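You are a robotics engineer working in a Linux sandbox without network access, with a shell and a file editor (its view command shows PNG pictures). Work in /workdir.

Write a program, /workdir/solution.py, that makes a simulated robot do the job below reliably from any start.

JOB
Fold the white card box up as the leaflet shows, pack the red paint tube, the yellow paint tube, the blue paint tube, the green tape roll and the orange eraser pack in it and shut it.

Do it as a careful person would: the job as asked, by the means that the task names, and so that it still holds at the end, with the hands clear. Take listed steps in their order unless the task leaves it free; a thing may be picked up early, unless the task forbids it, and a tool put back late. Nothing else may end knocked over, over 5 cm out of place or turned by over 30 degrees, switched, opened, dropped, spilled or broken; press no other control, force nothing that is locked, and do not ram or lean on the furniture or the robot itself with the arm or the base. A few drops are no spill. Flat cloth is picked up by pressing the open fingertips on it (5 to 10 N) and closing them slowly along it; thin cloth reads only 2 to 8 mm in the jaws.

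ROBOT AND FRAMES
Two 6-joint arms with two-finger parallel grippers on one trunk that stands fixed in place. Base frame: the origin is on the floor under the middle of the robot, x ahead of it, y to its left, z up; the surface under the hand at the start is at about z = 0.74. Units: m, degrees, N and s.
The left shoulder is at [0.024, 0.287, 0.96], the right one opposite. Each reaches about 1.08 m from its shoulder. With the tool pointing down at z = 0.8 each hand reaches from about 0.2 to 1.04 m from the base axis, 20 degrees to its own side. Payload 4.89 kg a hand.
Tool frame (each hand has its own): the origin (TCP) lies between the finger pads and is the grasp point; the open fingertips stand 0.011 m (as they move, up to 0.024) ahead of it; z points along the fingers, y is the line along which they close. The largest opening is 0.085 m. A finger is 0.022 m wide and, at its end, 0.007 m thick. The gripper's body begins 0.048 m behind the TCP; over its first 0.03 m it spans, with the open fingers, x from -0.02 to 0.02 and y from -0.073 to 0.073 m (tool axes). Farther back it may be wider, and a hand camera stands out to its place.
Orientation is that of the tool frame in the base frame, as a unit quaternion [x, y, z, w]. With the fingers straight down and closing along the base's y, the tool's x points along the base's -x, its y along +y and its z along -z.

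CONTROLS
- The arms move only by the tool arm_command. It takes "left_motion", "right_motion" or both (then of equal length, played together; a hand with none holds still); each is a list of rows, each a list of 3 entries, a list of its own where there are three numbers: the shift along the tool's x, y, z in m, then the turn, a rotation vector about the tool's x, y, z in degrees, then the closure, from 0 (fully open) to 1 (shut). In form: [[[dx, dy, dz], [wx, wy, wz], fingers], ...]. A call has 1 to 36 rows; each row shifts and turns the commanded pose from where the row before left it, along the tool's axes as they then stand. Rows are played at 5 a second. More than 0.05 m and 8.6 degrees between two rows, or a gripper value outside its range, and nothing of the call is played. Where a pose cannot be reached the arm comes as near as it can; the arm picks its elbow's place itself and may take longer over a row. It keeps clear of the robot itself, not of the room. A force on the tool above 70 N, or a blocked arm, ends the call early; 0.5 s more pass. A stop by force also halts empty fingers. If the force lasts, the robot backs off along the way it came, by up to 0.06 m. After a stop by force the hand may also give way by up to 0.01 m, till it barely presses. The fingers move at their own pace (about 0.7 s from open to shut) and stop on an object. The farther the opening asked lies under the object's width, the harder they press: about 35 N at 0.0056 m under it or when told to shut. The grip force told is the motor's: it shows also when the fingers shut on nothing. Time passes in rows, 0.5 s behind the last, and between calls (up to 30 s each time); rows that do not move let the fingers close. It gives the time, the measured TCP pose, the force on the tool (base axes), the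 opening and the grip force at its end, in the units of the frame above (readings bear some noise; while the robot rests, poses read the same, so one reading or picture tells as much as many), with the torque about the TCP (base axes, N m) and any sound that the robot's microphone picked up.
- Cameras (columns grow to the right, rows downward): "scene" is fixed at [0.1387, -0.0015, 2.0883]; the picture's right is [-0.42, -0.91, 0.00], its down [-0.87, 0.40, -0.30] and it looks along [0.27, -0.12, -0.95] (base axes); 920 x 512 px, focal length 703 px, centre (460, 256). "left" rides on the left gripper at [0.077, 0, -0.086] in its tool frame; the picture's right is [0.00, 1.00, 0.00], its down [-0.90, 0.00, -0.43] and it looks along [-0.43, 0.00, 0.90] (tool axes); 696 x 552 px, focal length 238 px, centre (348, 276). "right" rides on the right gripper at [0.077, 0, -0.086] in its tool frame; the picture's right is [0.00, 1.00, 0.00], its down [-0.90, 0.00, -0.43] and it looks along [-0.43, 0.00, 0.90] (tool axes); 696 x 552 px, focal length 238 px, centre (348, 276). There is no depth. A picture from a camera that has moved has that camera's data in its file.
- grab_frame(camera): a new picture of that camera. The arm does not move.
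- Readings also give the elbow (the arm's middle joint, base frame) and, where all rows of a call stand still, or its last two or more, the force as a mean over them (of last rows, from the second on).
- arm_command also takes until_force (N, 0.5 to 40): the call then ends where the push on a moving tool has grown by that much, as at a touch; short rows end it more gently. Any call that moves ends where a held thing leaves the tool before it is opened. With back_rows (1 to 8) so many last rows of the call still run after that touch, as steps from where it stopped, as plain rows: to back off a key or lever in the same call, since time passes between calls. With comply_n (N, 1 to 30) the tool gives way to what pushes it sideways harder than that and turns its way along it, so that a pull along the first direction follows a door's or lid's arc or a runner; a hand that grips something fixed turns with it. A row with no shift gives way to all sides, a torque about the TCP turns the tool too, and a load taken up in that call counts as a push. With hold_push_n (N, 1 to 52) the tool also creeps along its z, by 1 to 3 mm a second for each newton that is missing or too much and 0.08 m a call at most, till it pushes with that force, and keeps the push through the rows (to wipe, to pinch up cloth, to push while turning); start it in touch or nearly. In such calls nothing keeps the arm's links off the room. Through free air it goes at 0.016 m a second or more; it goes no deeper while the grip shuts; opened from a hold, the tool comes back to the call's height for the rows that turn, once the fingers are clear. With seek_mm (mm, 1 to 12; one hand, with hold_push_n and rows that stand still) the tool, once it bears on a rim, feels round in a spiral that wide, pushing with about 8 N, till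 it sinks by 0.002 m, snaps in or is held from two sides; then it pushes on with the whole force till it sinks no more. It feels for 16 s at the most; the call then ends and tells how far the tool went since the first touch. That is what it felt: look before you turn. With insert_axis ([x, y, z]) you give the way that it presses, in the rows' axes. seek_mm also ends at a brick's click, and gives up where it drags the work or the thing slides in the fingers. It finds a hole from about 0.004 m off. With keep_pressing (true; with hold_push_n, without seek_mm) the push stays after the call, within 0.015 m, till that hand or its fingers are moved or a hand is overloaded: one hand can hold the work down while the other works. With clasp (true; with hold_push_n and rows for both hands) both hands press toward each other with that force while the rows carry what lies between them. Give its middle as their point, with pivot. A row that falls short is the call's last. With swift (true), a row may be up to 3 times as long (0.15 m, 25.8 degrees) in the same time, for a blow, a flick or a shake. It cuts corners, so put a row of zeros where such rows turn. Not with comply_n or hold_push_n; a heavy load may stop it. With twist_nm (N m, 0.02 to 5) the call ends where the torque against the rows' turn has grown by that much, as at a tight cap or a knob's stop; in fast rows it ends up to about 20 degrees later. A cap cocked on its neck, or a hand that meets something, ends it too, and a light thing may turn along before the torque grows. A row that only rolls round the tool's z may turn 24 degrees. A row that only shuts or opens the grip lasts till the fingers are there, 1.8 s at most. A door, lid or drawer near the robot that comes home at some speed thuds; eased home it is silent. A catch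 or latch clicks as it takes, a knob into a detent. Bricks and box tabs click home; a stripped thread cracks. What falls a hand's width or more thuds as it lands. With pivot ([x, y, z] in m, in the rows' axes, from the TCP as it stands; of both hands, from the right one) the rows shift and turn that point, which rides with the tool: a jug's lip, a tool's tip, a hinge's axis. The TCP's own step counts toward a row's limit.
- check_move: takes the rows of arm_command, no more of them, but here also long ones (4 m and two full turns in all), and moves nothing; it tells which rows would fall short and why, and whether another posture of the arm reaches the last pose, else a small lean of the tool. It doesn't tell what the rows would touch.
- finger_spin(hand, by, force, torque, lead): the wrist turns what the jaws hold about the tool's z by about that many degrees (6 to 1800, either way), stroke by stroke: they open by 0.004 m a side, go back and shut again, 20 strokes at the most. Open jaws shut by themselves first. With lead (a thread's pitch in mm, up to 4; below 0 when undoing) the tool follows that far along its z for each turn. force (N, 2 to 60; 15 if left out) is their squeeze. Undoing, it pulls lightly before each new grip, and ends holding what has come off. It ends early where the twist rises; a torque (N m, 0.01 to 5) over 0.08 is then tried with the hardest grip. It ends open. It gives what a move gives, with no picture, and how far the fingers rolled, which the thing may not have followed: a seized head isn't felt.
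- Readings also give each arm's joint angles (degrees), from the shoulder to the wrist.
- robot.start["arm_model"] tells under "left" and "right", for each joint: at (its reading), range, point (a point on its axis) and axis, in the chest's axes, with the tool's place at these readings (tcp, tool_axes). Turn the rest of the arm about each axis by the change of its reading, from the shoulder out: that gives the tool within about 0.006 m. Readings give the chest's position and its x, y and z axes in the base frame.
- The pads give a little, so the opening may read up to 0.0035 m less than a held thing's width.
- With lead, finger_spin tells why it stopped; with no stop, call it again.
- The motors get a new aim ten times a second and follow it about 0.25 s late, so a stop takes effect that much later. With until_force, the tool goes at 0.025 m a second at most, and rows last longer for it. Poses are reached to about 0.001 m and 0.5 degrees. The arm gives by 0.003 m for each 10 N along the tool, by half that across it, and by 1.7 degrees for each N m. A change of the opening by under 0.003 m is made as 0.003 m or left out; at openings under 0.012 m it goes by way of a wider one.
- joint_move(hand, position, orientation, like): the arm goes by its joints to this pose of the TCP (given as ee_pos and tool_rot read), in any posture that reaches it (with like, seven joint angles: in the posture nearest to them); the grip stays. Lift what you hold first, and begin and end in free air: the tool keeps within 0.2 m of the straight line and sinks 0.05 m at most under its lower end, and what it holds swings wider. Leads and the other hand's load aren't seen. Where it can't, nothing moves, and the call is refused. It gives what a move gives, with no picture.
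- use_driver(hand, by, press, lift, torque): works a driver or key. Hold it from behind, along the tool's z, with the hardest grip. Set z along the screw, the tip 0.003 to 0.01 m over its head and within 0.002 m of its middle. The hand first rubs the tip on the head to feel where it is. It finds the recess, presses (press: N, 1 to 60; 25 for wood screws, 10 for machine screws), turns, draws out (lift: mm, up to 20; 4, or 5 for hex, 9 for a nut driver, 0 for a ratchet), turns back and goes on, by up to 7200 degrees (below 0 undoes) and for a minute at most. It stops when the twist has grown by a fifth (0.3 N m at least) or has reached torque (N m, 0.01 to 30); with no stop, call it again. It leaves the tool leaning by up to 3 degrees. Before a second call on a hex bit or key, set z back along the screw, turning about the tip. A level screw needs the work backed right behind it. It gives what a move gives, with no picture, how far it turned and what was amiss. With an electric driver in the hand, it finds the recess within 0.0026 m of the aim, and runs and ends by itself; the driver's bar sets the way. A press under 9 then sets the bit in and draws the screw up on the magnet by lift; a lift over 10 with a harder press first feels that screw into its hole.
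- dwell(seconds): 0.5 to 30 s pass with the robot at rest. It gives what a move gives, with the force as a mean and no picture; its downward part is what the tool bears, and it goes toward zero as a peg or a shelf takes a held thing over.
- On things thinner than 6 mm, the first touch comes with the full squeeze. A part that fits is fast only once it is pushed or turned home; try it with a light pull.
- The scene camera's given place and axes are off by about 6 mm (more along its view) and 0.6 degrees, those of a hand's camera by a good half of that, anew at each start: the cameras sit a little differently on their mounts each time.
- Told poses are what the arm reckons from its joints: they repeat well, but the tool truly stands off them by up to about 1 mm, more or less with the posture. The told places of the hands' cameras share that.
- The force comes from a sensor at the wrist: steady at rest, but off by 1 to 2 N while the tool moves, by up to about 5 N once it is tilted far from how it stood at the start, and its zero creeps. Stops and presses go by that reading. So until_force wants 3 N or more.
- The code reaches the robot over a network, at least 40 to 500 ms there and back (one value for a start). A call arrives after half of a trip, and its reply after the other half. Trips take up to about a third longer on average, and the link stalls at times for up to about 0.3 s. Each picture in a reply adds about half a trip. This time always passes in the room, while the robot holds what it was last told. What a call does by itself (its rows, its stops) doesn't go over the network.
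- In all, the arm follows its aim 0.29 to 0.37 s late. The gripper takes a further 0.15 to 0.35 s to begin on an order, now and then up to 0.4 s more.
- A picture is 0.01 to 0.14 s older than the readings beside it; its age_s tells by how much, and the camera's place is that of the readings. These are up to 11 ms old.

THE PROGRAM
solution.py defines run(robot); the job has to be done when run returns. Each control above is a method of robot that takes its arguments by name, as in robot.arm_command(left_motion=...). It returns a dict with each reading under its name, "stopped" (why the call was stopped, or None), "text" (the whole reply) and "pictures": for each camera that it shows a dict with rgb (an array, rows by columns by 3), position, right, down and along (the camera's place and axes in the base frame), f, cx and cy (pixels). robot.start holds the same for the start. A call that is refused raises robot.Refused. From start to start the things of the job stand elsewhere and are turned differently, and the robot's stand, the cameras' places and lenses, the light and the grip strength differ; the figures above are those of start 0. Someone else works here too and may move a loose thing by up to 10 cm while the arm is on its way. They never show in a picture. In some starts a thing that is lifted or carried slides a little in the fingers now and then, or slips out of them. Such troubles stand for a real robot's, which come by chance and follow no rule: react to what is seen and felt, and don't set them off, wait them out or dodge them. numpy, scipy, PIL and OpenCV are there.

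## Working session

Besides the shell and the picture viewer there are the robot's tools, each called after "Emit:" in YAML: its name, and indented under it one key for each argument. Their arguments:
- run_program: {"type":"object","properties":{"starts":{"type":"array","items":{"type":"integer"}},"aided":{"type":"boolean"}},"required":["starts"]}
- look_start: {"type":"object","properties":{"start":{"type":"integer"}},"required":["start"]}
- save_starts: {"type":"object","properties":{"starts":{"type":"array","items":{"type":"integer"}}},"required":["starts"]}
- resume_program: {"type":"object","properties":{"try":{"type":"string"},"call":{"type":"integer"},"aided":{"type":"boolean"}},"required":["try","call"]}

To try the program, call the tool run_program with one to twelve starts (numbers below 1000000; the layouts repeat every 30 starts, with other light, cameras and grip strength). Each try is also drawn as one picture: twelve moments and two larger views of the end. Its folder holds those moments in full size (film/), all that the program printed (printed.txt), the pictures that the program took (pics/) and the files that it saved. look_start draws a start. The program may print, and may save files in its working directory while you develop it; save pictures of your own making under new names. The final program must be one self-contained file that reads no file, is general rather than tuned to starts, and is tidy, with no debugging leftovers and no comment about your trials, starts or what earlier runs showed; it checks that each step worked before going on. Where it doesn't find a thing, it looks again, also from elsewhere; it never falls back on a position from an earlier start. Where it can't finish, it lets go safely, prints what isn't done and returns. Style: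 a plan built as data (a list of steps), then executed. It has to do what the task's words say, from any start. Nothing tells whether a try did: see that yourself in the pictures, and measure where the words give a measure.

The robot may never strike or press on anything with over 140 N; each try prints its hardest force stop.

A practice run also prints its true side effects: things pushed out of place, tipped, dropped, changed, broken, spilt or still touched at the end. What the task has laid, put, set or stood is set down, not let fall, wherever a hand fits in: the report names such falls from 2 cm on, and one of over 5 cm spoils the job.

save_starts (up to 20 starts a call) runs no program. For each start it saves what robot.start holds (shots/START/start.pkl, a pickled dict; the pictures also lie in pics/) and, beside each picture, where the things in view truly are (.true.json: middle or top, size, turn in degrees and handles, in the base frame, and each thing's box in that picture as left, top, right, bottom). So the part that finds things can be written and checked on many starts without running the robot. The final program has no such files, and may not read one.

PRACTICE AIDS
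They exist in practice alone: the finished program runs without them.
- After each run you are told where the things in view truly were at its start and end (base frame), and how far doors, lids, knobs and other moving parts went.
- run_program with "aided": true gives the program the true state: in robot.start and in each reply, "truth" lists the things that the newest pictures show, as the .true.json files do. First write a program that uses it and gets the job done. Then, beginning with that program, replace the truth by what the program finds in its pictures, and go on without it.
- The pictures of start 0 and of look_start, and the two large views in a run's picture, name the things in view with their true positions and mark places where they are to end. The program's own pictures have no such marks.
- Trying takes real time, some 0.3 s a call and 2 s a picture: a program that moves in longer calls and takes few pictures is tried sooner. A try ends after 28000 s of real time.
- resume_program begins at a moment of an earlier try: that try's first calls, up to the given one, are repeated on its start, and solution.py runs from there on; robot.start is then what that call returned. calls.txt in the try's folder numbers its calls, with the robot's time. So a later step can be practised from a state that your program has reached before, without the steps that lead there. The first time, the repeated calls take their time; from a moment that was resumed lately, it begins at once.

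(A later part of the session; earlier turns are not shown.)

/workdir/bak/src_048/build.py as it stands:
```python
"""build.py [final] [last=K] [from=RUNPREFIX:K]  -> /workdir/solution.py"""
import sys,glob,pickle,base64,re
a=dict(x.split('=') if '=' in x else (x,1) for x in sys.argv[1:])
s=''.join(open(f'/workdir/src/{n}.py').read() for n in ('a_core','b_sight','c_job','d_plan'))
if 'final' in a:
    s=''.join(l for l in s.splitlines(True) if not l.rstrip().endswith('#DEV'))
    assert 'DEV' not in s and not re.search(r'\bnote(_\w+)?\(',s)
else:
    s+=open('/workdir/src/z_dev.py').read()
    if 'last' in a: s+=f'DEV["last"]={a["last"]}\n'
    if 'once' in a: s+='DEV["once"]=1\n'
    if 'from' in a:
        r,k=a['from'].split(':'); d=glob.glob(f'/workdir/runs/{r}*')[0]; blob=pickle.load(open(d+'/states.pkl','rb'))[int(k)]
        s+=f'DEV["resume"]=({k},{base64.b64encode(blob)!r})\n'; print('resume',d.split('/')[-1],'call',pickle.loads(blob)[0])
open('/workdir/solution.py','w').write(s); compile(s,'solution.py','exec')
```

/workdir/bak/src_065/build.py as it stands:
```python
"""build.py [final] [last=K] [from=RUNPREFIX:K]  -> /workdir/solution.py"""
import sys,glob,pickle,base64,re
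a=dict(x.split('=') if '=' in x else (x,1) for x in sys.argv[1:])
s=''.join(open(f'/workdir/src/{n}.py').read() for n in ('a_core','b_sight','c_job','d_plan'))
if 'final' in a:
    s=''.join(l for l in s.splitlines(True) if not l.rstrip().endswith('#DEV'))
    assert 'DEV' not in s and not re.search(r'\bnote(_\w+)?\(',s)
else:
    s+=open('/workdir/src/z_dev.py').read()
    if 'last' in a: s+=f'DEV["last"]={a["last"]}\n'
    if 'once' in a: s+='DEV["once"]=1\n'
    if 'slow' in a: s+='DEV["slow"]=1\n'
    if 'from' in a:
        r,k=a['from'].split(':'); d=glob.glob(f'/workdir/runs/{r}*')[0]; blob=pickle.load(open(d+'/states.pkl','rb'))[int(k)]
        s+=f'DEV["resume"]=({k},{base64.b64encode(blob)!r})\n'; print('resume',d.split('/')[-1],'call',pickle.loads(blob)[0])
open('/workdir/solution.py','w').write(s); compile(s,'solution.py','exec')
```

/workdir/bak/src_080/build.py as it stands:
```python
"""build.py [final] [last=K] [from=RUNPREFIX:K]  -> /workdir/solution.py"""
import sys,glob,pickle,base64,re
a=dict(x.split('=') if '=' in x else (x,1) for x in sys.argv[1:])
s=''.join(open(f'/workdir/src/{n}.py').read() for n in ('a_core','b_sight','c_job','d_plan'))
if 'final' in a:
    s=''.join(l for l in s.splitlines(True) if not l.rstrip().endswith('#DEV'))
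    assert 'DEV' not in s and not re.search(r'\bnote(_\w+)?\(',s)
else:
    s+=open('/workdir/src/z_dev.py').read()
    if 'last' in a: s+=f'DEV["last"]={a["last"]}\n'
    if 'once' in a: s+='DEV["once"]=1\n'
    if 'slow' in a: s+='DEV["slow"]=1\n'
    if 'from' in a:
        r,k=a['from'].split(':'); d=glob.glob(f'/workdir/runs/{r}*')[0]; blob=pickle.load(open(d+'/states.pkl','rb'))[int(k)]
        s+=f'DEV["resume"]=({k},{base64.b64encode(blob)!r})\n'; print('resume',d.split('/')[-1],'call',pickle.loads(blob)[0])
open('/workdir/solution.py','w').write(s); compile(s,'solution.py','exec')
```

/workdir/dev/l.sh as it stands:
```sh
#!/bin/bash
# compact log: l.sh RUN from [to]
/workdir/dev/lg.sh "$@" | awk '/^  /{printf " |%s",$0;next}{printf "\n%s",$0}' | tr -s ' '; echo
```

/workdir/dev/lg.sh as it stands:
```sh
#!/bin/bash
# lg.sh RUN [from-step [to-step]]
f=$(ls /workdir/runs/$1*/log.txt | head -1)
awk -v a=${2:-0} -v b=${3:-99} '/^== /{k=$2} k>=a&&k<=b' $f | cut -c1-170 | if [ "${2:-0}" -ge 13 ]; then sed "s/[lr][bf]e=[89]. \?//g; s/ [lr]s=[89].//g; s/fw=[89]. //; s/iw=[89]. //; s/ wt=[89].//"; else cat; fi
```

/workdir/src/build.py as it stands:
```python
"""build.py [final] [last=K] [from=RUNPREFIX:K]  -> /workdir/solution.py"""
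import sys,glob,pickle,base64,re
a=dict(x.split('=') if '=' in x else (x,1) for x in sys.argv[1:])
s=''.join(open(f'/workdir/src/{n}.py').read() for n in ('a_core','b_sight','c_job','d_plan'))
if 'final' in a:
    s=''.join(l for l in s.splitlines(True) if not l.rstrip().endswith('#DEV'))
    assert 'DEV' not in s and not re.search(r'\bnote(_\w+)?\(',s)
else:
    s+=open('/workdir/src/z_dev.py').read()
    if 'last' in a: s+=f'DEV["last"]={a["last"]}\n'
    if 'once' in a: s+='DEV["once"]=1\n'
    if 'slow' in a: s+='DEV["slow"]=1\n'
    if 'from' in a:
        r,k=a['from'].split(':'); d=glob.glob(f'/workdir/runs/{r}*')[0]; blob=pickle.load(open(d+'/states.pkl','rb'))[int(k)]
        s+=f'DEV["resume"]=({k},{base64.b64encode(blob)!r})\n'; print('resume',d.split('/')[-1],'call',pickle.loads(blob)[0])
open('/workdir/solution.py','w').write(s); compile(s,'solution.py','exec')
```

Emit:
run_program:
  starts: [101,132,163,194,225,256]

```text
start 101: the program ran to its end; ended at 930 s after 454 calls; force stops 0; side effects: none; picture: runs/086_start101/film.png
truly, at the start (base frame, m): white card box middle [0.563, -0.037, 0.741], turned -94.0 degrees; red paint tube middle [0.42, 0.09, 0.75], turned -110.0 degrees; white card box inside top [0.565, -0.037, 0.743], turned -94.0 degrees; yellow paint tube middle [0.729, 0.153, 0.75], turned -76.0 degrees; blue paint tube middle [0.626, 0.168, 0.75], turned 16.0 degrees; green tape roll middle [0.488, -0.287, 0.749], turned -179.0 degrees; orange eraser pack middle [0.615, -0.282, 0.749], turned 84.0 degrees; brass post bar middle [0.642, 0.312, 0.778], turned -90.0 degrees; leather washer middle [0.585, 0.312, 0.758], turned 90.0 degrees; leather washer middle [0.535, 0.312, 0.758], turned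 90.0 degrees; fittings board middle [0.545, 0.312, 0.749], turned -90.0 degrees; brass thumb nut middle [0.485, 0.312, 0.754], turned 90.0 degrees; white card box left side middle [0.571, 0.082, 0.741], turned to 0.0 degrees (shut 90.0, open 0.0); white card box left back ear middle [0.661, 0.076, 0.741], turned to 0.0 degrees (shut 90.0, open 0.0); brass thumb nut middle [0.435, 0.312, 0.754], turned 90.0 degrees; white card box right lid wing middle [0.737, -0.157, 0.741], turned to 0.0 degrees (shut 90.0, open 0.0)
truly, at the end (base frame, m): white card box middle [0.45, -0.069, 0.741], turned -89.0 degrees; red paint tube middle [0.449, -0.004, 0.753], turned 2.0 degrees; white card box inside top [0.451, -0.069, 0.743], turned -89.0 degrees; yellow paint tube middle [0.446, -0.041, 0.753], turned 0.0 degrees; blue paint tube middle [0.45, -0.13, 0.753], turned 0.0 degrees; green tape roll middle [0.487, -0.085, 0.752], turned -88.0 degrees; orange eraser pack middle [0.427, -0.086, 0.752], turned 91.0 degrees; orange journal section middle [0.423, 0.455, 0.756], turned -90.0 degrees; purple journal section middle [0.511, 0.455, 0.756], turned -90.0 degrees; drying rest middle [0.555, 0.455, 0.747], turned -90.0 degrees; black back cover middle [0.43, 0.68, 0.756], turned -90.0 degrees; brass thumb nut middle [0.435, 0.312, 0.754], turned 90.0 degrees; drying rest middle [0.43, 0.68, 0.747], turned -90.0 degrees; red journal section middle [0.599, 0.455, 0.756], turned -90.0 degrees; brass thumb nut middle [0.485, 0.312, 0.754], turned 90.0 degrees; leather washer middle [0.535, 0.312, 0.758], turned 90.0 degrees
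truly, parts that move: white card box left side turns from 90 (shut) to 0 (open) degrees: 0 at the start, 0 to 151 on the way, 89.9 at the end; white card box left back ear turns from 90 (shut) to 0 (open) degrees: 0 at the start, -46.3 to 160.5 on the way, 90.8 at the end; white card box right lid wing turns from 90 (shut) to 0 (open) degrees: 0 at the start, 0 to 163.1 on the way, 96.3 at the end; white card box right side turns from 90 (shut) to 0 (open) degrees: -0 at the start, -0 to 149.8 on the way, 89.7 at the end; white card box right back ear turns from 90 (shut) to 0 (open) degrees: 0 at the start, -41.5 to 160.2 on the way, 90.7 at the end; white card box right front ear turns from 90 (shut) to 0 (open) degrees: -0 at the start, -41.6 to 152 on the way, 89.6 at the end; white card box front wall turns from 90 (shut) to 0 (open) degrees: -0 at the start, -0 to 92.1 on the way, 89.3 at the end; white card box back wall turns from 90 (shut) to 0 (open) degrees: -0 at the start, -0 to 90.7 on the way, 87.4 at the end

start 132: the program ran to its end; ended at 876 s after 447 calls; force stops 0; side effects: none; picture: runs/086_start132/film.png
truly, at the start (base frame, m): white card box middle [0.562, 0.051, 0.741], turned -108.0 degrees; red paint tube middle [0.649, 0.238, 0.75], turned 138.0 degrees; white card box inside top [0.564, 0.05, 0.743], turned -108.0 degrees; yellow paint tube middle [0.503, 0.292, 0.75], turned -68.0 degrees; blue paint tube middle [0.776, 0.282, 0.75], turned 16.0 degrees; green tape roll middle [0.64, -0.215, 0.749], turned 117.0 degrees; orange eraser pack middle [0.82, -0.288, 0.749], turned 82.0 degrees; leather washer middle [0.635, 0.412, 0.758], turned 90.0 degrees; brass thumb nut middle [0.585, 0.412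, 0.754], turned 90.0 degrees; leather washer middle [0.685, 0.412, 0.758], turned 90.0 degrees; white card box right lid wing middle [0.7, -0.109, 0.741], turned to 0.0 degrees (shut 90.0, open 0.0); fittings board middle [0.645, 0.412, 0.749], turned -90.0 degrees; white card box left side middle [0.6, 0.164, 0.741], turned to 0.0 degrees (shut 90.0, open 0.0); brass thumb nut middle [0.535, 0.412, 0.754], turned 90.0 degrees; brass post bar middle [0.742, 0.412, 0.778], turned -90.0 degrees; white card box left front ear middle [0.51, 0.194, 0.741], turned to -0.0 degrees (shut 90.0, open 0.0)
truly, at the end (base frame, m): white card box middle [0.533, -0.011, 0.741], turned -91.0 degrees; red paint tube middle [0.537, 0.056, 0.753], turned -180.0 degrees; white card box inside top [0.534, -0.011, 0.743], turned -91.0 degrees; yellow paint tube middle [0.533, 0.017, 0.753], turned -2.0 degrees; blue paint tube middle [0.532, -0.073, 0.753], turned -2.0 degrees; green tape roll middle [0.57, -0.027, 0.752], turned -165.0 degrees; orange eraser pack middle [0.509, -0.029, 0.752], turned 90.0 degrees; orange journal section middle [0.523, 0.555, 0.756], turned -90.0 degrees; brass thumb nut middle [0.535, 0.412, 0.754], turned 90.0 degrees; brass thumb nut middle [0.585, 0.412, 0.754], turned 90.0 degrees; purple journal section middle [0.611, 0.555, 0.756], turned -90.0 degrees; leather washer middle [0.635, 0.412, 0.758], turned 90.0 degrees; fittings board middle [0.645, 0.412, 0.749], turned -90.0 degrees; drying rest middle [0.655, 0.555, 0.747], turned -90.0 degrees; leather washer middle [0.685, 0.412, 0.758], turned 90.0 degrees; red journal section middle [0.699, 0.555, 0.756], turned -90.0 degrees
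truly, parts that move: white card box right lid wing turns from 90 (shut) to 0 (open) degrees: 0 at the start, 0 to 165.8 on the way, 97.8 at the end; white card box left side turns from 90 (shut) to 0 (open) degrees: 0 at the start, 0 to 150.7 on the way, 90.9 at the end; white card box left front ear turns from 90 (shut) to 0 (open) degrees: -0 at the start, -45.1 to 150.8 on the way, 89.6 at the end; white card box right back ear turns from 90 (shut) to 0 (open) degrees: 0 at the start, -43.8 to 160.5 on the way, 90.8 at the end; white card box right side turns from 90 (shut) to 0 (open) degrees: 0 at the start, 0 to 150.4 on the way, 90.8 at the end; white card box front wall turns from 90 (shut) to 0 (open) degrees: -0 at the start, -0 to 91.9 on the way, 89.4 at the end; white card box back wall turns from 90 (shut) to 0 (open) degrees: -0 at the start, -0.5 to 90.7 on the way, 87.4 at the end; white card box wall top turns from 90 (shut) to 0 (open) degrees: -0 at the start, -0 to 98 on the way, 87.1 at the end
clear the way for folding: the red paint tube slipped out

start 163: the program ran to its end; ended at 831 s after 445 calls; force stops 0; side effects: none; picture: runs/086_start163/film.png
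truly, at the start (base frame, m): white card box middle [0.511, -0.004, 0.741], turned -94.0 degrees; red paint tube middle [0.638, 0.181, 0.75], turned 157.0 degrees; white card box inside top [0.512, -0.004, 0.743], turned -94.0 degrees; yellow paint tube middle [0.404, 0.292, 0.75], turned 119.0 degrees; blue paint tube middle [0.637, 0.34, 0.75], turned -8.0 degrees; green tape roll middle [0.477, -0.246, 0.749], turned 87.0 degrees; orange eraser pack middle [0.399, -0.174, 0.749], turned -151.0 degrees; brass post bar middle [0.642, 0.462, 0.778], turned -90.0 degrees; leather washer middle [0.585, 0.462, 0.758], turned 90.0 degrees; leather washer middle [0.535, 0.462, 0.758], turned 90.0 degrees; white card box right lid wing middle [0.683, -0.127, 0.741], turned to 0.0 degrees (shut 90.0, open 0.0); white card box right back ear middle [0.593, -0.13, 0.741], turned to 0.0 degrees (shut 90.0, open 0.0); fittings board middle [0.545, 0.462, 0.749], turned -90.0 degrees; brass thumb nut middle [0.485, 0.462, 0.754], turned 90.0 degrees; white card box right side middle [0.502, -0.123, 0.741], turned to 0.0 degrees (shut 90.0, open 0.0); brass thumb nut middle [0.435, 0.462, 0.754], turned 90.0 degrees
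truly, at the end (base frame, m): white card box middle [0.452, 0.059, 0.741], turned -90.0 degrees; red paint tube middle [0.456, 0.127, 0.753], turned -178.0 degrees; white card box inside top [0.454, 0.059, 0.743], turned -90.0 degrees; yellow paint tube middle [0.461, 0.088, 0.753], turned -180.0 degrees; blue paint tube middle [0.452, -0.002, 0.753], turned 1.0 degrees; green tape roll middle [0.491, 0.042, 0.752], turned 170.0 degrees; orange eraser pack middle [0.431, 0.042, 0.752], turned -90.0 degrees; brass thumb nut middle [0.435, 0.462, 0.754], turned 90.0 degrees; brass thumb nut middle [0.485, 0.462, 0.754], turned 90.0 degrees; orange journal section middle [0.423, 0.605, 0.756], turned -90.0 degrees; leather washer middle [0.535, 0.462, 0.758], turned 90.0 degrees; purple journal section middle [0.511, 0.605, 0.756], turned -90.0 degrees; fittings board middle [0.545, 0.462, 0.749], turned -90.0 degrees; leather washer middle [0.585, 0.462, 0.758], turned 90.0 degrees; drying rest middle [0.555, 0.605, 0.747], turned -90.0 degrees; red journal section middle [0.599, 0.605, 0.756], turned -90.0 degrees
truly, parts that move: white card box right lid wing turns from 90 (shut) to 0 (open) degrees: 0 at the start, 0 to 162.8 on the way, 95.8 at the end; white card box right back ear turns from 90 (shut) to 0 (open) degrees: 0 at the start, -46.1 to 158.4 on the way, 89.4 at the end; white card box right side turns from 90 (shut) to 0 (open) degrees: 0 at the start, 0 to 151 on the way, 89.8 at the end; white card box left side turns from 90 (shut) to 0 (open) degrees: 0 at the start, 0 to 151.3 on the way, 89.8 at the end; white card box right front ear turns from 90 (shut) to 0 (open) degrees: -0 at the start, -46.1 to 152.2 on the way, 89.6 at the end; white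 card box front wall turns from 90 (shut) to 0 (open) degrees: -0 at the start, -0 to 91.8 on the way, 89.4 at the end; white card box back wall turns from 90 (shut) to 0 (open) degrees: -0 at the start, -0.1 to 90.2 on the way, 87.3 at the end; white card box wall top turns from 90 (shut) to 0 (open) degrees: -0 at the start, -0 to 98.9 on the way, 94 at the end

start 194: the program ran to its end; ended at 1003 s after 521 calls; force stops 0; side effects: kit red broken; picture: runs/086_start194/film.png
truly, at the start (base frame, m): white card box middle [0.672, 0.092, 0.741], turned -82.0 degrees; red paint tube middle [0.508, 0.343, 0.75], turned -31.0 degrees; white card box inside top [0.674, 0.092, 0.743], turned -82.0 degrees; yellow paint tube middle [0.803, 0.292, 0.75], turned -173.0 degrees; blue paint tube middle [0.656, 0.393, 0.75], turned -4.0 degrees; green tape roll middle [0.644, -0.186, 0.749], turned 0.0 degrees; orange eraser pack middle [0.535, -0.131, 0.749], turned -40.0 degrees; white card box right front ear middle [0.595, -0.039, 0.741], turned to -0.0 degrees (shut 90.0, open 0.0); brass thumb nut middle [0.585, 0.512, 0.754], turned 90.0 degrees; brass thumb nut middle [0.535, 0.512, 0.754], turned 90.0 degrees; leather washer middle [0.635, 0.512, 0.758], turned 90.0 degrees; fittings board middle [0.645, 0.512, 0.749], turned -90.0 degrees; leather washer middle [0.685, 0.512, 0.758], turned 90.0 degrees; white card box right side middle [0.689, -0.026, 0.741], turned to 0.0 degrees (shut 90.0, open 0.0); white card box left front ear middle [0.563, 0.196, 0.741], turned to -0.0 degrees (shut 90.0, open 0.0); white card box left side middle [0.656, 0.21, 0.741], turned to 0.0 degrees (shut 90.0, open 0.0)
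truly, at the end (base frame, m): white card box middle [0.535, 0.019, 0.741], turned -91.0 degrees; red paint tube middle [0.556, 0.086, 0.752], turned 6.0 degrees; white card box inside top [0.537, 0.019, 0.743], turned -91.0 degrees; yellow paint tube middle [0.541, 0.049, 0.753], turned -180.0 degrees; blue paint tube middle [0.533, -0.042, 0.753], turned -1.0 degrees; green tape roll middle [0.575, 0.004, 0.752], turned 76.0 degrees; orange eraser pack middle [0.513, 0.003, 0.752], turned 88.0 degrees; brass thumb nut middle [0.535, 0.512, 0.754], turned 90.0 degrees; brass thumb nut middle [0.585, 0.512, 0.754], turned 90.0 degrees; orange journal section middle [0.523, 0.655, 0.756], turned -90.0 degrees; leather washer middle [0.635, 0.512, 0.758], turned 90.0 degrees; fittings board middle [0.645, 0.512, 0.749], turned -90.0 degrees; purple journal section middle [0.611, 0.655, 0.756], turned -90.0 degrees; leather washer middle [0.685, 0.512, 0.758], turned 90.0 degrees; drying rest middle [0.655, 0.655, 0.747], turned -90.0 degrees; red journal section middle [0.699, 0.655, 0.756], turned -90.0 degrees
truly, parts that move: white card box right front ear turns from 90 (shut) to 0 (open) degrees: -0 at the start, -36.5 to 148.9 on the way, 89.6 at the end; white card box right side turns from 90 (shut) to 0 (open) degrees: 0 at the start, 0 to 148.6 on the way, 89.3 at the end; white card box left front ear turns from 90 (shut) to 0 (open) degrees: -0 at the start, -37.1 to 154.9 on the way, 89.6 at the end; white card box left side turns from 90 (shut) to 0 (open) degrees: 0 at the start, 0 to 148.8 on the way, 89.3 at the end; white card box left back ear turns from 90 (shut) to 0 (open) degrees: 0 at the start, -37.1 to 162.5 on the way, 89.5 at the end;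 white card box front wall turns from 90 (shut) to 0 (open) degrees: -0 at the start, -0 to 92.2 on the way, 89.3 at the end; white card box wall top turns from 90 (shut) to 0 (open) degrees: -0 at the start, -0 to 97.8 on the way, 90 at the end; white card box inner wall turns from 90 (shut) to 0 (open) degrees: 0 at the start, -1.3 to 101.9 on the way, 89.1 at the end
pack the red paint tube: the red paint tube slipped out
pack the orange eraser pack: the orange eraser pack is not found

start 225: the program ran to its end; ended at 851 s after 442 calls; force stops 0; side effects: none; picture: runs/086_start225/film.png
truly, at the start (base frame, m): white card box middle [0.583, 0.029, 0.741], turned -71.0 degrees; red paint tube middle [0.431, 0.293, 0.75], turned -31.0 degrees; white card box inside top [0.585, 0.029, 0.743], turned -71.0 degrees; yellow paint tube middle [0.427, 0.189, 0.75], turned -32.0 degrees; blue paint tube middle [0.581, 0.257, 0.75], turned 133.0 degrees; green tape roll middle [0.645, -0.157, 0.749], turned -60.0 degrees; orange eraser pack middle [0.471, -0.204, 0.749], turned 151.0 degrees; leather washer middle [0.585, 0.412, 0.758], turned 90.0 degrees; leather washer middle [0.535, 0.412, 0.758], turned 90.0 degrees; brass post bar middle [0.642, 0.412, 0.778], turned -90.0 degrees; fittings board middle [0.545, 0.412, 0.749], turned -90.0 degrees; brass thumb nut middle [0.485, 0.412, 0.754], turned 90.0 degrees; brass thumb nut middle [0.435, 0.412, 0.754], turned 90.0 degrees; red journal section middle [0.599, 0.555, 0.756], turned -90.0 degrees; white card box left back ear middle [0.632, 0.17, 0.741], turned to 0.0 degrees (shut 90.0, open 0.0); purple journal section middle [0.511, 0.555, 0.756], turned -90.0 degrees
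truly, at the end (base frame, m): white card box middle [0.456, -0.02, 0.741], turned -90.0 degrees; red paint tube middle [0.455, 0.047, 0.753], turned -1.0 degrees; white card box inside top [0.457, -0.02, 0.743], turned -90.0 degrees; yellow paint tube middle [0.453, 0.009, 0.753], turned 0.0 degrees; blue paint tube middle [0.461, -0.081, 0.753], turned 178.0 degrees; green tape roll middle [0.494, -0.034, 0.752], turned 16.0 degrees; orange eraser pack middle [0.434, -0.034, 0.752], turned -91.0 degrees; orange journal section middle [0.423, 0.555, 0.756], turned -90.0 degrees; brass thumb nut middle [0.435, 0.412, 0.754], turned 90.0 degrees; purple journal section middle [0.511, 0.555, 0.756], turned -90.0 degrees; brass thumb nut middle [0.485, 0.412, 0.754], turned 90.0 degrees; leather washer middle [0.535, 0.412, 0.758], turned 90.0 degrees; drying rest middle [0.555, 0.555, 0.747], turned -90.0 degrees; fittings board middle [0.545, 0.412, 0.749], turned -90.0 degrees; leather washer middle [0.585, 0.412, 0.758], turned 90.0 degrees; red journal section middle [0.599, 0.555, 0.756], turned -90.0 degrees
truly, parts that move: white card box left back ear turns from 90 (shut) to 0 (open) degrees: 0 at the start, -45.7 to 159.8 on the way, 89.3 at the end; white card box right front ear turns from 90 (shut) to 0 (open) degrees: -0 at the start, -42.6 to 149.4 on the way, 89.6 at the end; white card box right side turns from 90 (shut) to 0 (open) degrees: 0 at the start, 0 to 150.1 on the way, 89.3 at the end; white card box left side turns from 90 (shut) to 0 (open) degrees: 0 at the start, 0 to 150.9 on the way, 89.3 at the end; white card box front wall turns from 90 (shut) to 0 (open) degrees: -0 at the start, -0 to 92 on the way, 89.3 at the end; white card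 box wall top turns from 90 (shut) to 0 (open) degrees: -0 at the start, -0 to 98.3 on the way, 90.3 at the end; white card box back wall turns from 90 (shut) to 0 (open) degrees: -0 at the start, -0 to 90.6 on the way, 87.3 at the end; white card box inner wall turns from 90 (shut) to 0 (open) degrees: 0 at the start, -0.9 to 101.7 on the way, 88.8 at the end

start 256: the program ran to its end; ended at 839 s after 425 calls; force stops 0; side effects: none; picture: runs/086_start256/film.png
truly, at the start (base frame, m): white card box middle [0.634, -0.046, 0.741], turned -93.0 degrees; red paint tube middle [0.549, 0.343, 0.75], turned -160.0 degrees; white card box inside top [0.635, -0.046, 0.743], turned -93.0 degrees; yellow paint tube middle [0.885, 0.196, 0.75], turned -75.0 degrees; blue paint tube middle [0.661, 0.305, 0.75], turned 25.0 degrees; green tape roll middle [0.517, -0.244, 0.749], turned 149.0 degrees; orange eraser pack middle [0.614, -0.27, 0.749], turned -161.0 degrees; white card box right front ear middle [0.534, -0.16, 0.741], turned to -0.0 degrees (shut 90.0, open 0.0); white card box right side middle [0.628, -0.165, 0.741], turned to 0.0 degrees (shut 90.0, open 0.0); white card box left front ear middle [0.546, 0.078, 0.741], turned to -0.0 degrees (shut 90.0, open 0.0); white card box right back ear middle [0.719, -0.169, 0.741], turned to 0.0 degrees (shut 90.0, open 0.0); brass thumb nut middle [0.535, 0.412, 0.754], turned 90.0 degrees; white card box left side middle [0.64, 0.073, 0.741], turned to 0.0 degrees (shut 90.0, open 0.0); brass thumb nut middle [0.585, 0.412, 0.754], turned 90.0 degrees; white card box front wall middle [0.542, -0.041, 0.741], turned to -0.0 degrees (shut 90.0, open 0.0); white card box wall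 top middle [0.516, -0.04, 0.741], turned to -0.0 degrees (shut 90.0, open 0.0)
truly, at the end (base frame, m): white card box middle [0.529, -0.017, 0.741], turned -90.0 degrees; red paint tube middle [0.533, 0.05, 0.753], turned -178.0 degrees; white card box inside top [0.531, -0.017, 0.743], turned -90.0 degrees; yellow paint tube middle [0.53, 0.011, 0.753], turned 1.0 degrees; blue paint tube middle [0.53, -0.079, 0.753], turned -1.0 degrees; green tape roll middle [0.567, -0.034, 0.752], turned -128.0 degrees; orange eraser pack middle [0.507, -0.032, 0.752], turned -90.0 degrees; orange journal section middle [0.523, 0.555, 0.756], turned -90.0 degrees; brass thumb nut middle [0.535, 0.412, 0.754], turned 90.0 degrees; brass thumb nut middle [0.585, 0.412, 0.754], turned 90.0 degrees; purple journal section middle [0.611, 0.555, 0.756], turned -90.0 degrees; leather washer middle [0.635, 0.412, 0.758], turned 90.0 degrees; fittings board middle [0.645, 0.412, 0.749], turned -90.0 degrees; drying rest middle [0.655, 0.555, 0.747], turned -90.0 degrees; leather washer middle [0.685, 0.412, 0.758], turned 90.0 degrees; red journal section middle [0.699, 0.555, 0.756], turned -90.0 degrees
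truly, parts that move: white card box right front ear turns from 90 (shut) to 0 (open) degrees: -0 at the start, -41.2 to 148.4 on the way, 89.6 at the end; white card box right side turns from 90 (shut) to 0 (open) degrees: 0 at the start, 0 to 149.8 on the way, 89.3 at the end; white card box left front ear turns from 90 (shut) to 0 (open) degrees: -0 at the start, -36.1 to 155.2 on the way, 89.6 at the end; white card box right back ear turns from 90 (shut) to 0 (open) degrees: 0 at the start, -41.2 to 157.9 on the way, 89.5 at the end; white card box left side turns from 90 (shut) to 0 (open) degrees: 0 at the start, 0 to 148.5 on the way, 89.2 at the end; white card box front wall turns from 90 (shut) to 0 (open) degrees: -0 at the start, -0 to 92.2 on the way, 89.3 at the end; white card box wall top turns from 90 (shut) to 0 (open) degrees: -0 at the start, -0 to 97.7 on the way, 88.9 at the end; white card box back wall turns from 90 (shut) to 0 (open) degrees: -0 at the start, -0 to 90.7 on the way, 89.8 at the end
```

```bash
cd /workdir; cat > dev/ends.py <<'E'
import sys,glob
from PIL import Image, ImageDraw
ds=sorted(d for a in sys.argv[1:] for d in glob.glob(f'/workdir/runs/{a}*'))
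W=Image.new('RGB',(760*min(len(ds),2),300*((len(ds)+1)//2)))
for k,d in enumerate(ds):
    a=Image.open(sorted(glob.glob(d+'/pics/*.png'))[-1]).convert('RGB').resize((378,300),Image.LANCZOS)
    f=Image.open(sorted(glob.glob(d+'/film/*.png'))[-1]).convert('RGB'); w,h=f.size
    b=f.crop((int(w*.28),int(h*.2),int(w*.78),int(h*.91))).resize((378,300),Image.LANCZOS)
    ImageDraw.Draw(a).text((5,5),d.split('/')[-1],fill='red')
    W.paste(a,(760*(k%2),300*(k//2))); W.paste(b,(760*(k%2)+379,300*(k//2)))
W.save('/workdir/pics/m.png')
E
python3 dev/ends.py 086
```

```text
(no output)
```

View /workdir/pics/m.png

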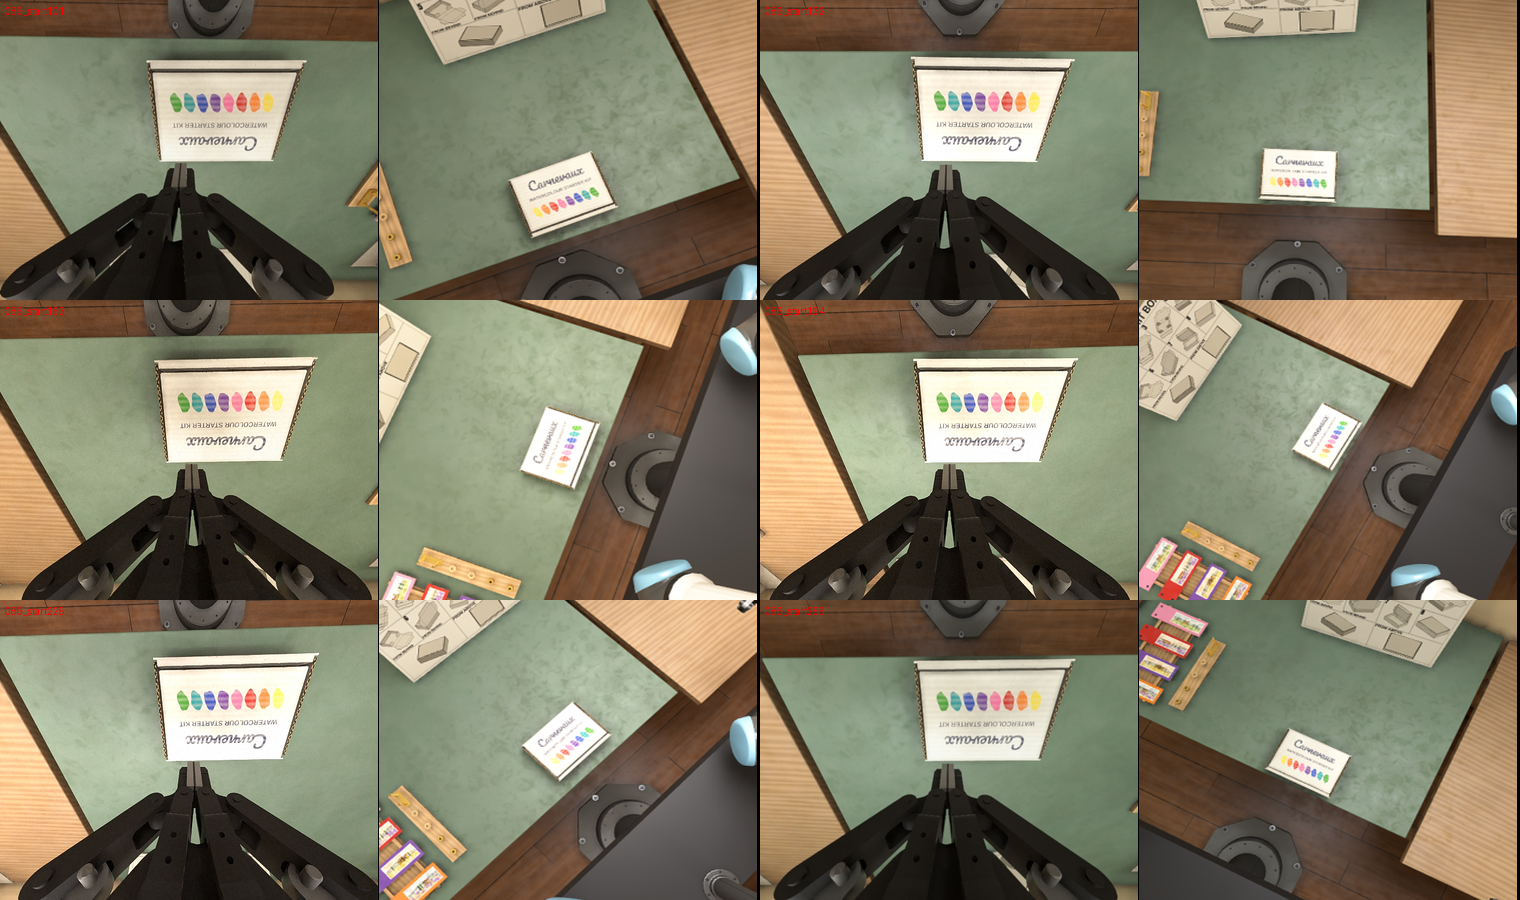

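```bash
cd /workdir; ls runs/086_start194/pics/*.png | xargs -n1 basename | tr '\n' ' '; echo; cat runs/086_start194/printed.txt; sed -n '255,330p' runs/086_start194/calls.txt | awk '{printf "%s:%s%s ", $1,$2,substr($4,1,1)}'; python3 src/build.py last=19
```

```text
000_left.png 000_right.png 000_scene.png 003_left.png 006_right.png 010_left.png 013_left.png 017_left.png 021_right.png 025_right.png 028_right.png 032_left.png 034_right.png 038_left.png 040_right.png 044_left.png 046_right.png 051_right.png 055_right.png 068_right.png 072_right.png 078_right.png 096_left.png 101_left.png 123_left.png 133_left.png 138_right.png 143_right.png 150_right.png 160_right.png 164_right.png 169_right.png 184_right.png 208_left.png 210_right.png 213_left.png 215_right.png 218_left.png 221_right.png 224_left.png 232_left.png 235_right.png 240_right.png 280_left.png 285_left.png 318_left.png 321_left.png 332_left.png 335_left.png 337_right.png 341_left.png 344_left.png 354_left.png 360_left.png 364_left.png 367_left.png 369_right.png 373_left.png 376_left.png 386_left.png 392_left.png 396_left.png 400_left.png 402_right.png 406_left.png 409_left.png 418_left.png 425_left.png 429_left.png 432_left.png 434_right.png 437_left.png 439_right.png 443_right.png 446_right.png 456_right.png 462_right.png 466_left.png 469_left.png 471_right.png 474_left.png 476_right.png 479_left.png 482_right.png 485_left.png 488_left.png 491_left.png 494_left.png 499_left.png 502_left.png 504_right.png 508_right.png 511_right.png 521_right.png 527_right.png 531_left.png 534_left.png 537_left.png 541_left.png 545_right.png 548_right.png 553_right.png 572_right.png 
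pack the red paint tube: the red paint tube slipped out
pack the orange eraser pack: the orange eraser pack is not found
255:539.2a 256:541.0a 257:546.2a 258:552.9d 259:556.1a 260:557.4d 261:559.0a 262:562.3a 263:564.3a 264:565.9a 265:566.9a 266:569.6a 267:571.6a 268:576.2a 269:582.9d 270:586.9a 271:588.6a 272:592.6a 273:593.8a 274:594.9d 275:595.1g 276:596.6a 277:597.8d 278:598.0g 279:599.4a 280:603.5a 281:606.2a 282:607.8a 283:608.8a 284:609.8a 285:611.4a 286:614.1a 287:615.3d 288:615.4g 289:619.1a 290:620.3d 291:620.6g 292:621.9d 293:622.1g 294:626.8a 295:628.0a 296:629.1d 297:629.3g 298:630.8a 299:632.0d 300:632.2g 301:633.7a 302:637.7a 303:640.1a 304:641.5a 305:644.3a 306:645.5a 307:647.0a 308:648.2d 309:648.4g 310:649.8a 311:653.6a 312:656.4a 313:657.6a 314:658.8d 315:658.9g 316:660.6a 317:662.4a 318:663.5d 319:663.7g 320:668.1a 321:669.3d 322:669.5g 323:670.8d 324:671.0g 325:675.8a 326:677.0a 327:678.2d 328:678.3g 329:679.8a 330:681.0d 
```

Emit:
run_program:
  starts: [194]
  aided: true

```text
start 194: the program ran to its end; ended at 643 s after 306 calls; force stops 0; side effects: none; picture: runs/087_start194/film.png
truly, at the start (base frame, m): white card box middle [0.672, 0.092, 0.741], turned -82.0 degrees; red paint tube middle [0.508, 0.343, 0.75], turned -31.0 degrees; white card box inside top [0.674, 0.092, 0.743], turned -82.0 degrees; yellow paint tube middle [0.803, 0.292, 0.75], turned -173.0 degrees; blue paint tube middle [0.656, 0.393, 0.75], turned -4.0 degrees; green tape roll middle [0.644, -0.186, 0.749], turned 0.0 degrees; orange eraser pack middle [0.535, -0.131, 0.749], turned -40.0 degrees; white card box right front ear middle [0.595, -0.039, 0.741], turned to -0.0 degrees (shut 90.0, open 0.0); brass thumb nut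 middle [0.585, 0.512, 0.754], turned 90.0 degrees; brass thumb nut middle [0.535, 0.512, 0.754], turned 90.0 degrees; leather washer middle [0.635, 0.512, 0.758], turned 90.0 degrees; fittings board middle [0.645, 0.512, 0.749], turned -90.0 degrees; leather washer middle [0.685, 0.512, 0.758], turned 90.0 degrees; white card box right side middle [0.689, -0.026, 0.741], turned to 0.0 degrees (shut 90.0, open 0.0); white card box left front ear middle [0.563, 0.196, 0.741], turned to -0.0 degrees (shut 90.0, open 0.0); white card box left side middle [0.656, 0.21, 0.741], turned to 0.0 degrees (shut 90.0, open 0.0)
truly, at the end (base frame, m): white card box middle [0.537, 0.025, 0.741], turned -90.0 degrees; red paint tube middle [0.537, 0.087, 0.753], turned -1.0 degrees; white card box inside top [0.539, 0.025, 0.743], turned -90.0 degrees; yellow paint tube middle [0.803, 0.292, 0.75], turned -173.0 degrees; blue paint tube middle [0.656, 0.393, 0.75], turned -4.0 degrees; green tape roll middle [0.646, -0.208, 0.749], turned -2.0 degrees; orange eraser pack middle [0.533, -0.208, 0.749], turned -40.0 degrees; white card box left side middle [0.537, 0.122, 0.764], turned to 88.7 degrees (shut 90.0, open 0.0); white card box left lid wing middle [0.656, 0.115, 0.84], turned to 95.1 degrees (shut 90.0, open 0.0); white card box wall top middle [0.471, 0.025, 0.787], turned to 81.0 degrees (shut 90.0, open 0.0); white card box left back ear middle [0.601, 0.097, 0.764], turned to 94.8 degrees (shut 90.0, open 0.0); white card box inner wall middle [0.475, 0.025, 0.765], turned to 97.9 degrees (shut 90.0, open 0.0); white card box front wall middle [0.468, 0.025, 0.764], turned to 89.4 degrees (shut 90.0, open 0.0); white card box lid middle [0.67, 0.025, 0.829],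 turned to 16.2 degrees (shut 90.0, open 0.0); white card box back wall middle [0.622, 0.025, 0.757], turned to 44.6 degrees (shut 90.0, open 0.0); white card box lid flap middle [0.692, 0.025, 0.901], turned to 57.3 degrees (shut 90.0, open 0.0)
truly, parts that move: white card box right front ear turns from 90 (shut) to 0 (open) degrees: -0 at the start, -39.2 to 150.5 on the way, 89.6 at the end; white card box right side turns from 90 (shut) to 0 (open) degrees: 0 at the start, 0 to 149.3 on the way, 89.9 at the end; white card box left front ear turns from 90 (shut) to 0 (open) degrees: -0 at the start, -35.4 to 155.4 on the way, 89.6 at the end; white card box left side turns from 90 (shut) to 0 (open) degrees: 0 at the start, 0 to 148.4 on the way, 88.7 at the end; white card box left back ear turns from 90 (shut) to 0 (open) degrees: 0 at the start, -35.4 to 162.4 on the way, 94.8 at the end; white card box front wall turns from 90 (shut) to 0 (open) degrees: -0 at the start, -0 to 92.3 on the way, 89.4 at the end; white card box wall top turns from 90 (shut) to 0 (open) degrees: -0 at the start, -0 to 97.8 on the way, 81 at the end; white card box inner wall turns from 90 (shut) to 0 (open) degrees: 0 at the start, -1.1 to 109.4 on the way, 97.9 at the end
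```

```bash
cd /workdir; cat > dev/pp.py <<'E'
import sys,glob
from PIL import Image, ImageDraw
d=glob.glob(f'/workdir/runs/{sys.argv[1]}*')[0]; sc=float(sys.argv[2]); ns=sys.argv[3:]
w,h=int(696*sc),int(552*sc); c=min(len(ns),int(1700/w))
W=Image.new('RGB',(w*c,h*((len(ns)+c-1)//c)))
for k,n in enumerate(ns):
    f=glob.glob(f'{d}/pics/{int(n):03d}_*.png')[0]; a=Image.open(f).convert('RGB').resize((w,h),Image.LANCZOS)
    ImageDraw.Draw(a).text((5,5),f.split('/')[-1],fill='red'); W.paste(a,(w*(k%c),h*(k//c)))
W.save('/workdir/pics/m.png')
E
python3 dev/pp.py 086_start194 0.75 321 335 341 344 354 360; dev/l.sh 087 18 19 | cut -c1-200
```

```text
== 18 pack the red paint tube @call 284 t=606 | red 120 (509.9 342.6 330.0) 0.44 true (-1.9 -0.7 -1.0) z0 tilt0 | red 58 (509.9 343.6 330.0) 0.49 true (-1.4 -1.5 -1.0) z0 tilt0
[294] gripped l tip(-319.4 -26.2 1.7) e(0.0 0.0 0.2) F(-0.9 -0.0 -0.4) w24.0 9.9 | red (509.9 343.6 330.0) 0.49 true (-1.4 -1.5 -1.0) z0 tilt0
[295] lifted l tip(-319.6 -26.0 37.9) e(-0.2 0.2 0.4) F(-0.1 0.3 -1.6) w24.0 None | red (509.9 343.6 330.0) 0.49 true (-1.4 -1.5 -1.0) z36 tilt0
[296] carried l tip(-179.9 40.5 36.0) e(-0.0 0.4 -0.1) F(-0.1 0.5 -1.8) w24.0 None | red (575.8 203.4 359.8) 0.49 true (-1.8 -0.4 -1.8) z34 tilt0
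[298] carried l tip(-60.7 22.4 71.9) e(0.4 0.4 -0.2) F(0.1 0.0 -1.3) w24.0 None | red (557.4 84.4 359.8) 0.49 true (-2.4 -0.4 -1.8) z69 tilt1
[300] sight 4.2 n69/74 eig13 bare0.00 bloat-0.31 rms0.18 | true (1.8 -2.2 0.1) bw=45 llw=95 l=16
[301] carried l tip(-61.3 -0.3 72.2) e(-0.2 -0.2 0.1) F(-0.2 0.7 -0.6) w24.0 None | red (539.3 84.8 359.9) 0.49 true (-2.3 0.2 -0.9) z70 tilt1
[302] down l tip(-60.7 0.3 5.3) e(0.2 0.3 0.2) F(-0.4 -0.0 -0.2) w24.0 None | red (539.3 84.8 359.9) 0.49 true (-2.3 -0.8 -1.9) z3 tilt0 | red put (540.3 87.8 -2.0) 0.52 true (-3.3 -0.9 1.0) z3 tilt0
```

View /workdir/pics/m.png

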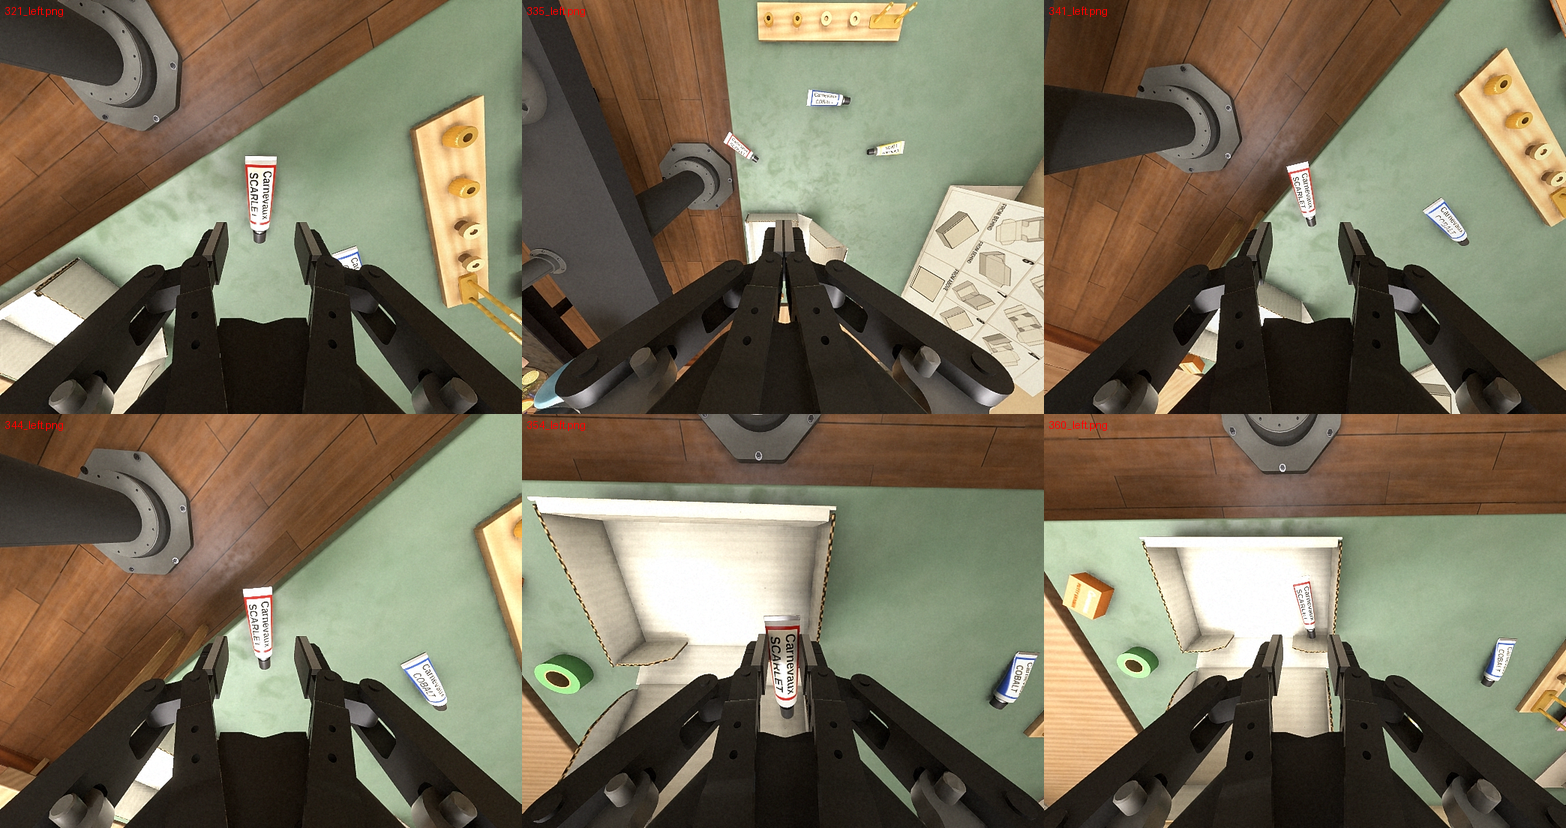

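```bash
cd /workdir; cat > solution.py <<'E'
def run(robot):
    s=robot.start
    print({k:s[k] for k in s if k.startswith("left") and k.endswith(("width","force","pos"))}, s["stopped"])
    robot.grab_frame(camera="left")
E
```

```text
(no output)
```

Emit:
resume_program:
  try: "086_start194"
  call: 304
  aided: true

```text
start 194: the program ran to its end; ended at 642 s after 1 calls; force stops 0; side effects: kit red broken; kit red is still touched; picture: runs/088_start194/film.png
truly, at the start (base frame, m): white card box middle [0.672, 0.092, 0.741], turned -82.0 degrees; red paint tube middle [0.508, 0.343, 0.75], turned -31.0 degrees; white card box inside top [0.674, 0.092, 0.743], turned -82.0 degrees; yellow paint tube middle [0.803, 0.292, 0.75], turned -173.0 degrees; blue paint tube middle [0.656, 0.393, 0.75], turned -4.0 degrees; green tape roll middle [0.644, -0.186, 0.749], turned 0.0 degrees; orange eraser pack middle [0.535, -0.131, 0.749], turned -40.0 degrees; white card box right front ear middle [0.595, -0.039, 0.741], turned to -0.0 degrees (shut 90.0, open 0.0); brass thumb nut middle [0.585, 0.512, 0.754], turned 90.0 degrees; brass thumb nut middle [0.535, 0.512, 0.754], turned 90.0 degrees; leather washer middle [0.635, 0.512, 0.758], turned 90.0 degrees; fittings board middle [0.645, 0.512, 0.749], turned -90.0 degrees; leather washer middle [0.685, 0.512, 0.758], turned 90.0 degrees; white card box right side middle [0.689, -0.026, 0.741], turned to 0.0 degrees (shut 90.0, open 0.0); white card box left front ear middle [0.563, 0.196, 0.741], turned to -0.0 degrees (shut 90.0, open 0.0); white card box left side middle [0.656, 0.21, 0.741], turned to 0.0 degrees (shut 90.0, open 0.0)
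truly, at the end (base frame, m): white card box middle [0.535, 0.023, 0.741], turned -89.0 degrees; red paint tube middle [0.465, 0.292, 0.785], turned -38.0 degrees; white card box inside top [0.537, 0.023, 0.743], turned -89.0 degrees; yellow paint tube middle [0.803, 0.292, 0.75], turned -173.0 degrees; blue paint tube middle [0.656, 0.393, 0.75], turned -4.0 degrees; green tape roll middle [0.644, -0.186, 0.749], turned 0.0 degrees; orange eraser pack middle [0.534, -0.207, 0.749], turned -40.0 degrees; white card box left side middle [0.535, 0.12, 0.764], turned to 88.7 degrees (shut 90.0, open 0.0); brass thumb nut middle [0.535, 0.512, 0.754], turned 90.0 degrees; brass thumb nut middle [0.585, 0.512, 0.754], turned 90.0 degrees; white card box left back ear middle [0.598, 0.095, 0.764], turned to 94.7 degrees (shut 90.0, open 0.0); white card box left lid wing middle [0.652, 0.115, 0.84], turned to 93.7 degrees (shut 90.0, open 0.0); leather washer middle [0.635, 0.512, 0.758], turned 90.0 degrees; white card box wall top middle [0.469, 0.022, 0.787], turned to 80.9 degrees (shut 90.0, open 0.0); white card box front wall middle [0.466, 0.022, 0.764], turned to 89.4 degrees (shut 90.0, open 0.0); white card box inner wall middle [0.473, 0.022, 0.765], turned to 98.1 degrees (shut 90.0, open 0.0)
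truly, parts that move: white card box right front ear turns from 90 (shut) to 0 (open) degrees: -0 at the start, -36.5 to 148.9 on the way, 89.6 at the end; white card box right side turns from 90 (shut) to 0 (open) degrees: 0 at the start, 0 to 148.6 on the way, 88.7 at the end; white card box left front ear turns from 90 (shut) to 0 (open) degrees: -0 at the start, -37.1 to 154.9 on the way, 89.6 at the end; white card box left side turns from 90 (shut) to 0 (open) degrees: 0 at the start, 0 to 148.8 on the way, 88.7 at the end; white card box left back ear turns from 90 (shut) to 0 (open) degrees: 0 at the start, -37.1 to 162.5 on the way, 94.7 at the end; white card box front wall turns from 90 (shut) to 0 (open) degrees: -0 at the start, -0 to 92.2 on the way, 89.4 at the end; white card box wall top turns from 90 (shut) to 0 (open) degrees: -0 at the start, -0 to 97.8 on the way, 80.9 at the end; white card box inner wall turns from 90 (shut) to 0 (open) degrees: 0 at the start, -1.3 to 101.9 on the way, 98.1 at the end
{'left_ee_pos': [0.4505, 0.3052, 0.8014], 'left_contact_force': [0.0, 0.3, -1.2], 'left_width': 0.0232, 'left_finger_force': 9.3} None
```

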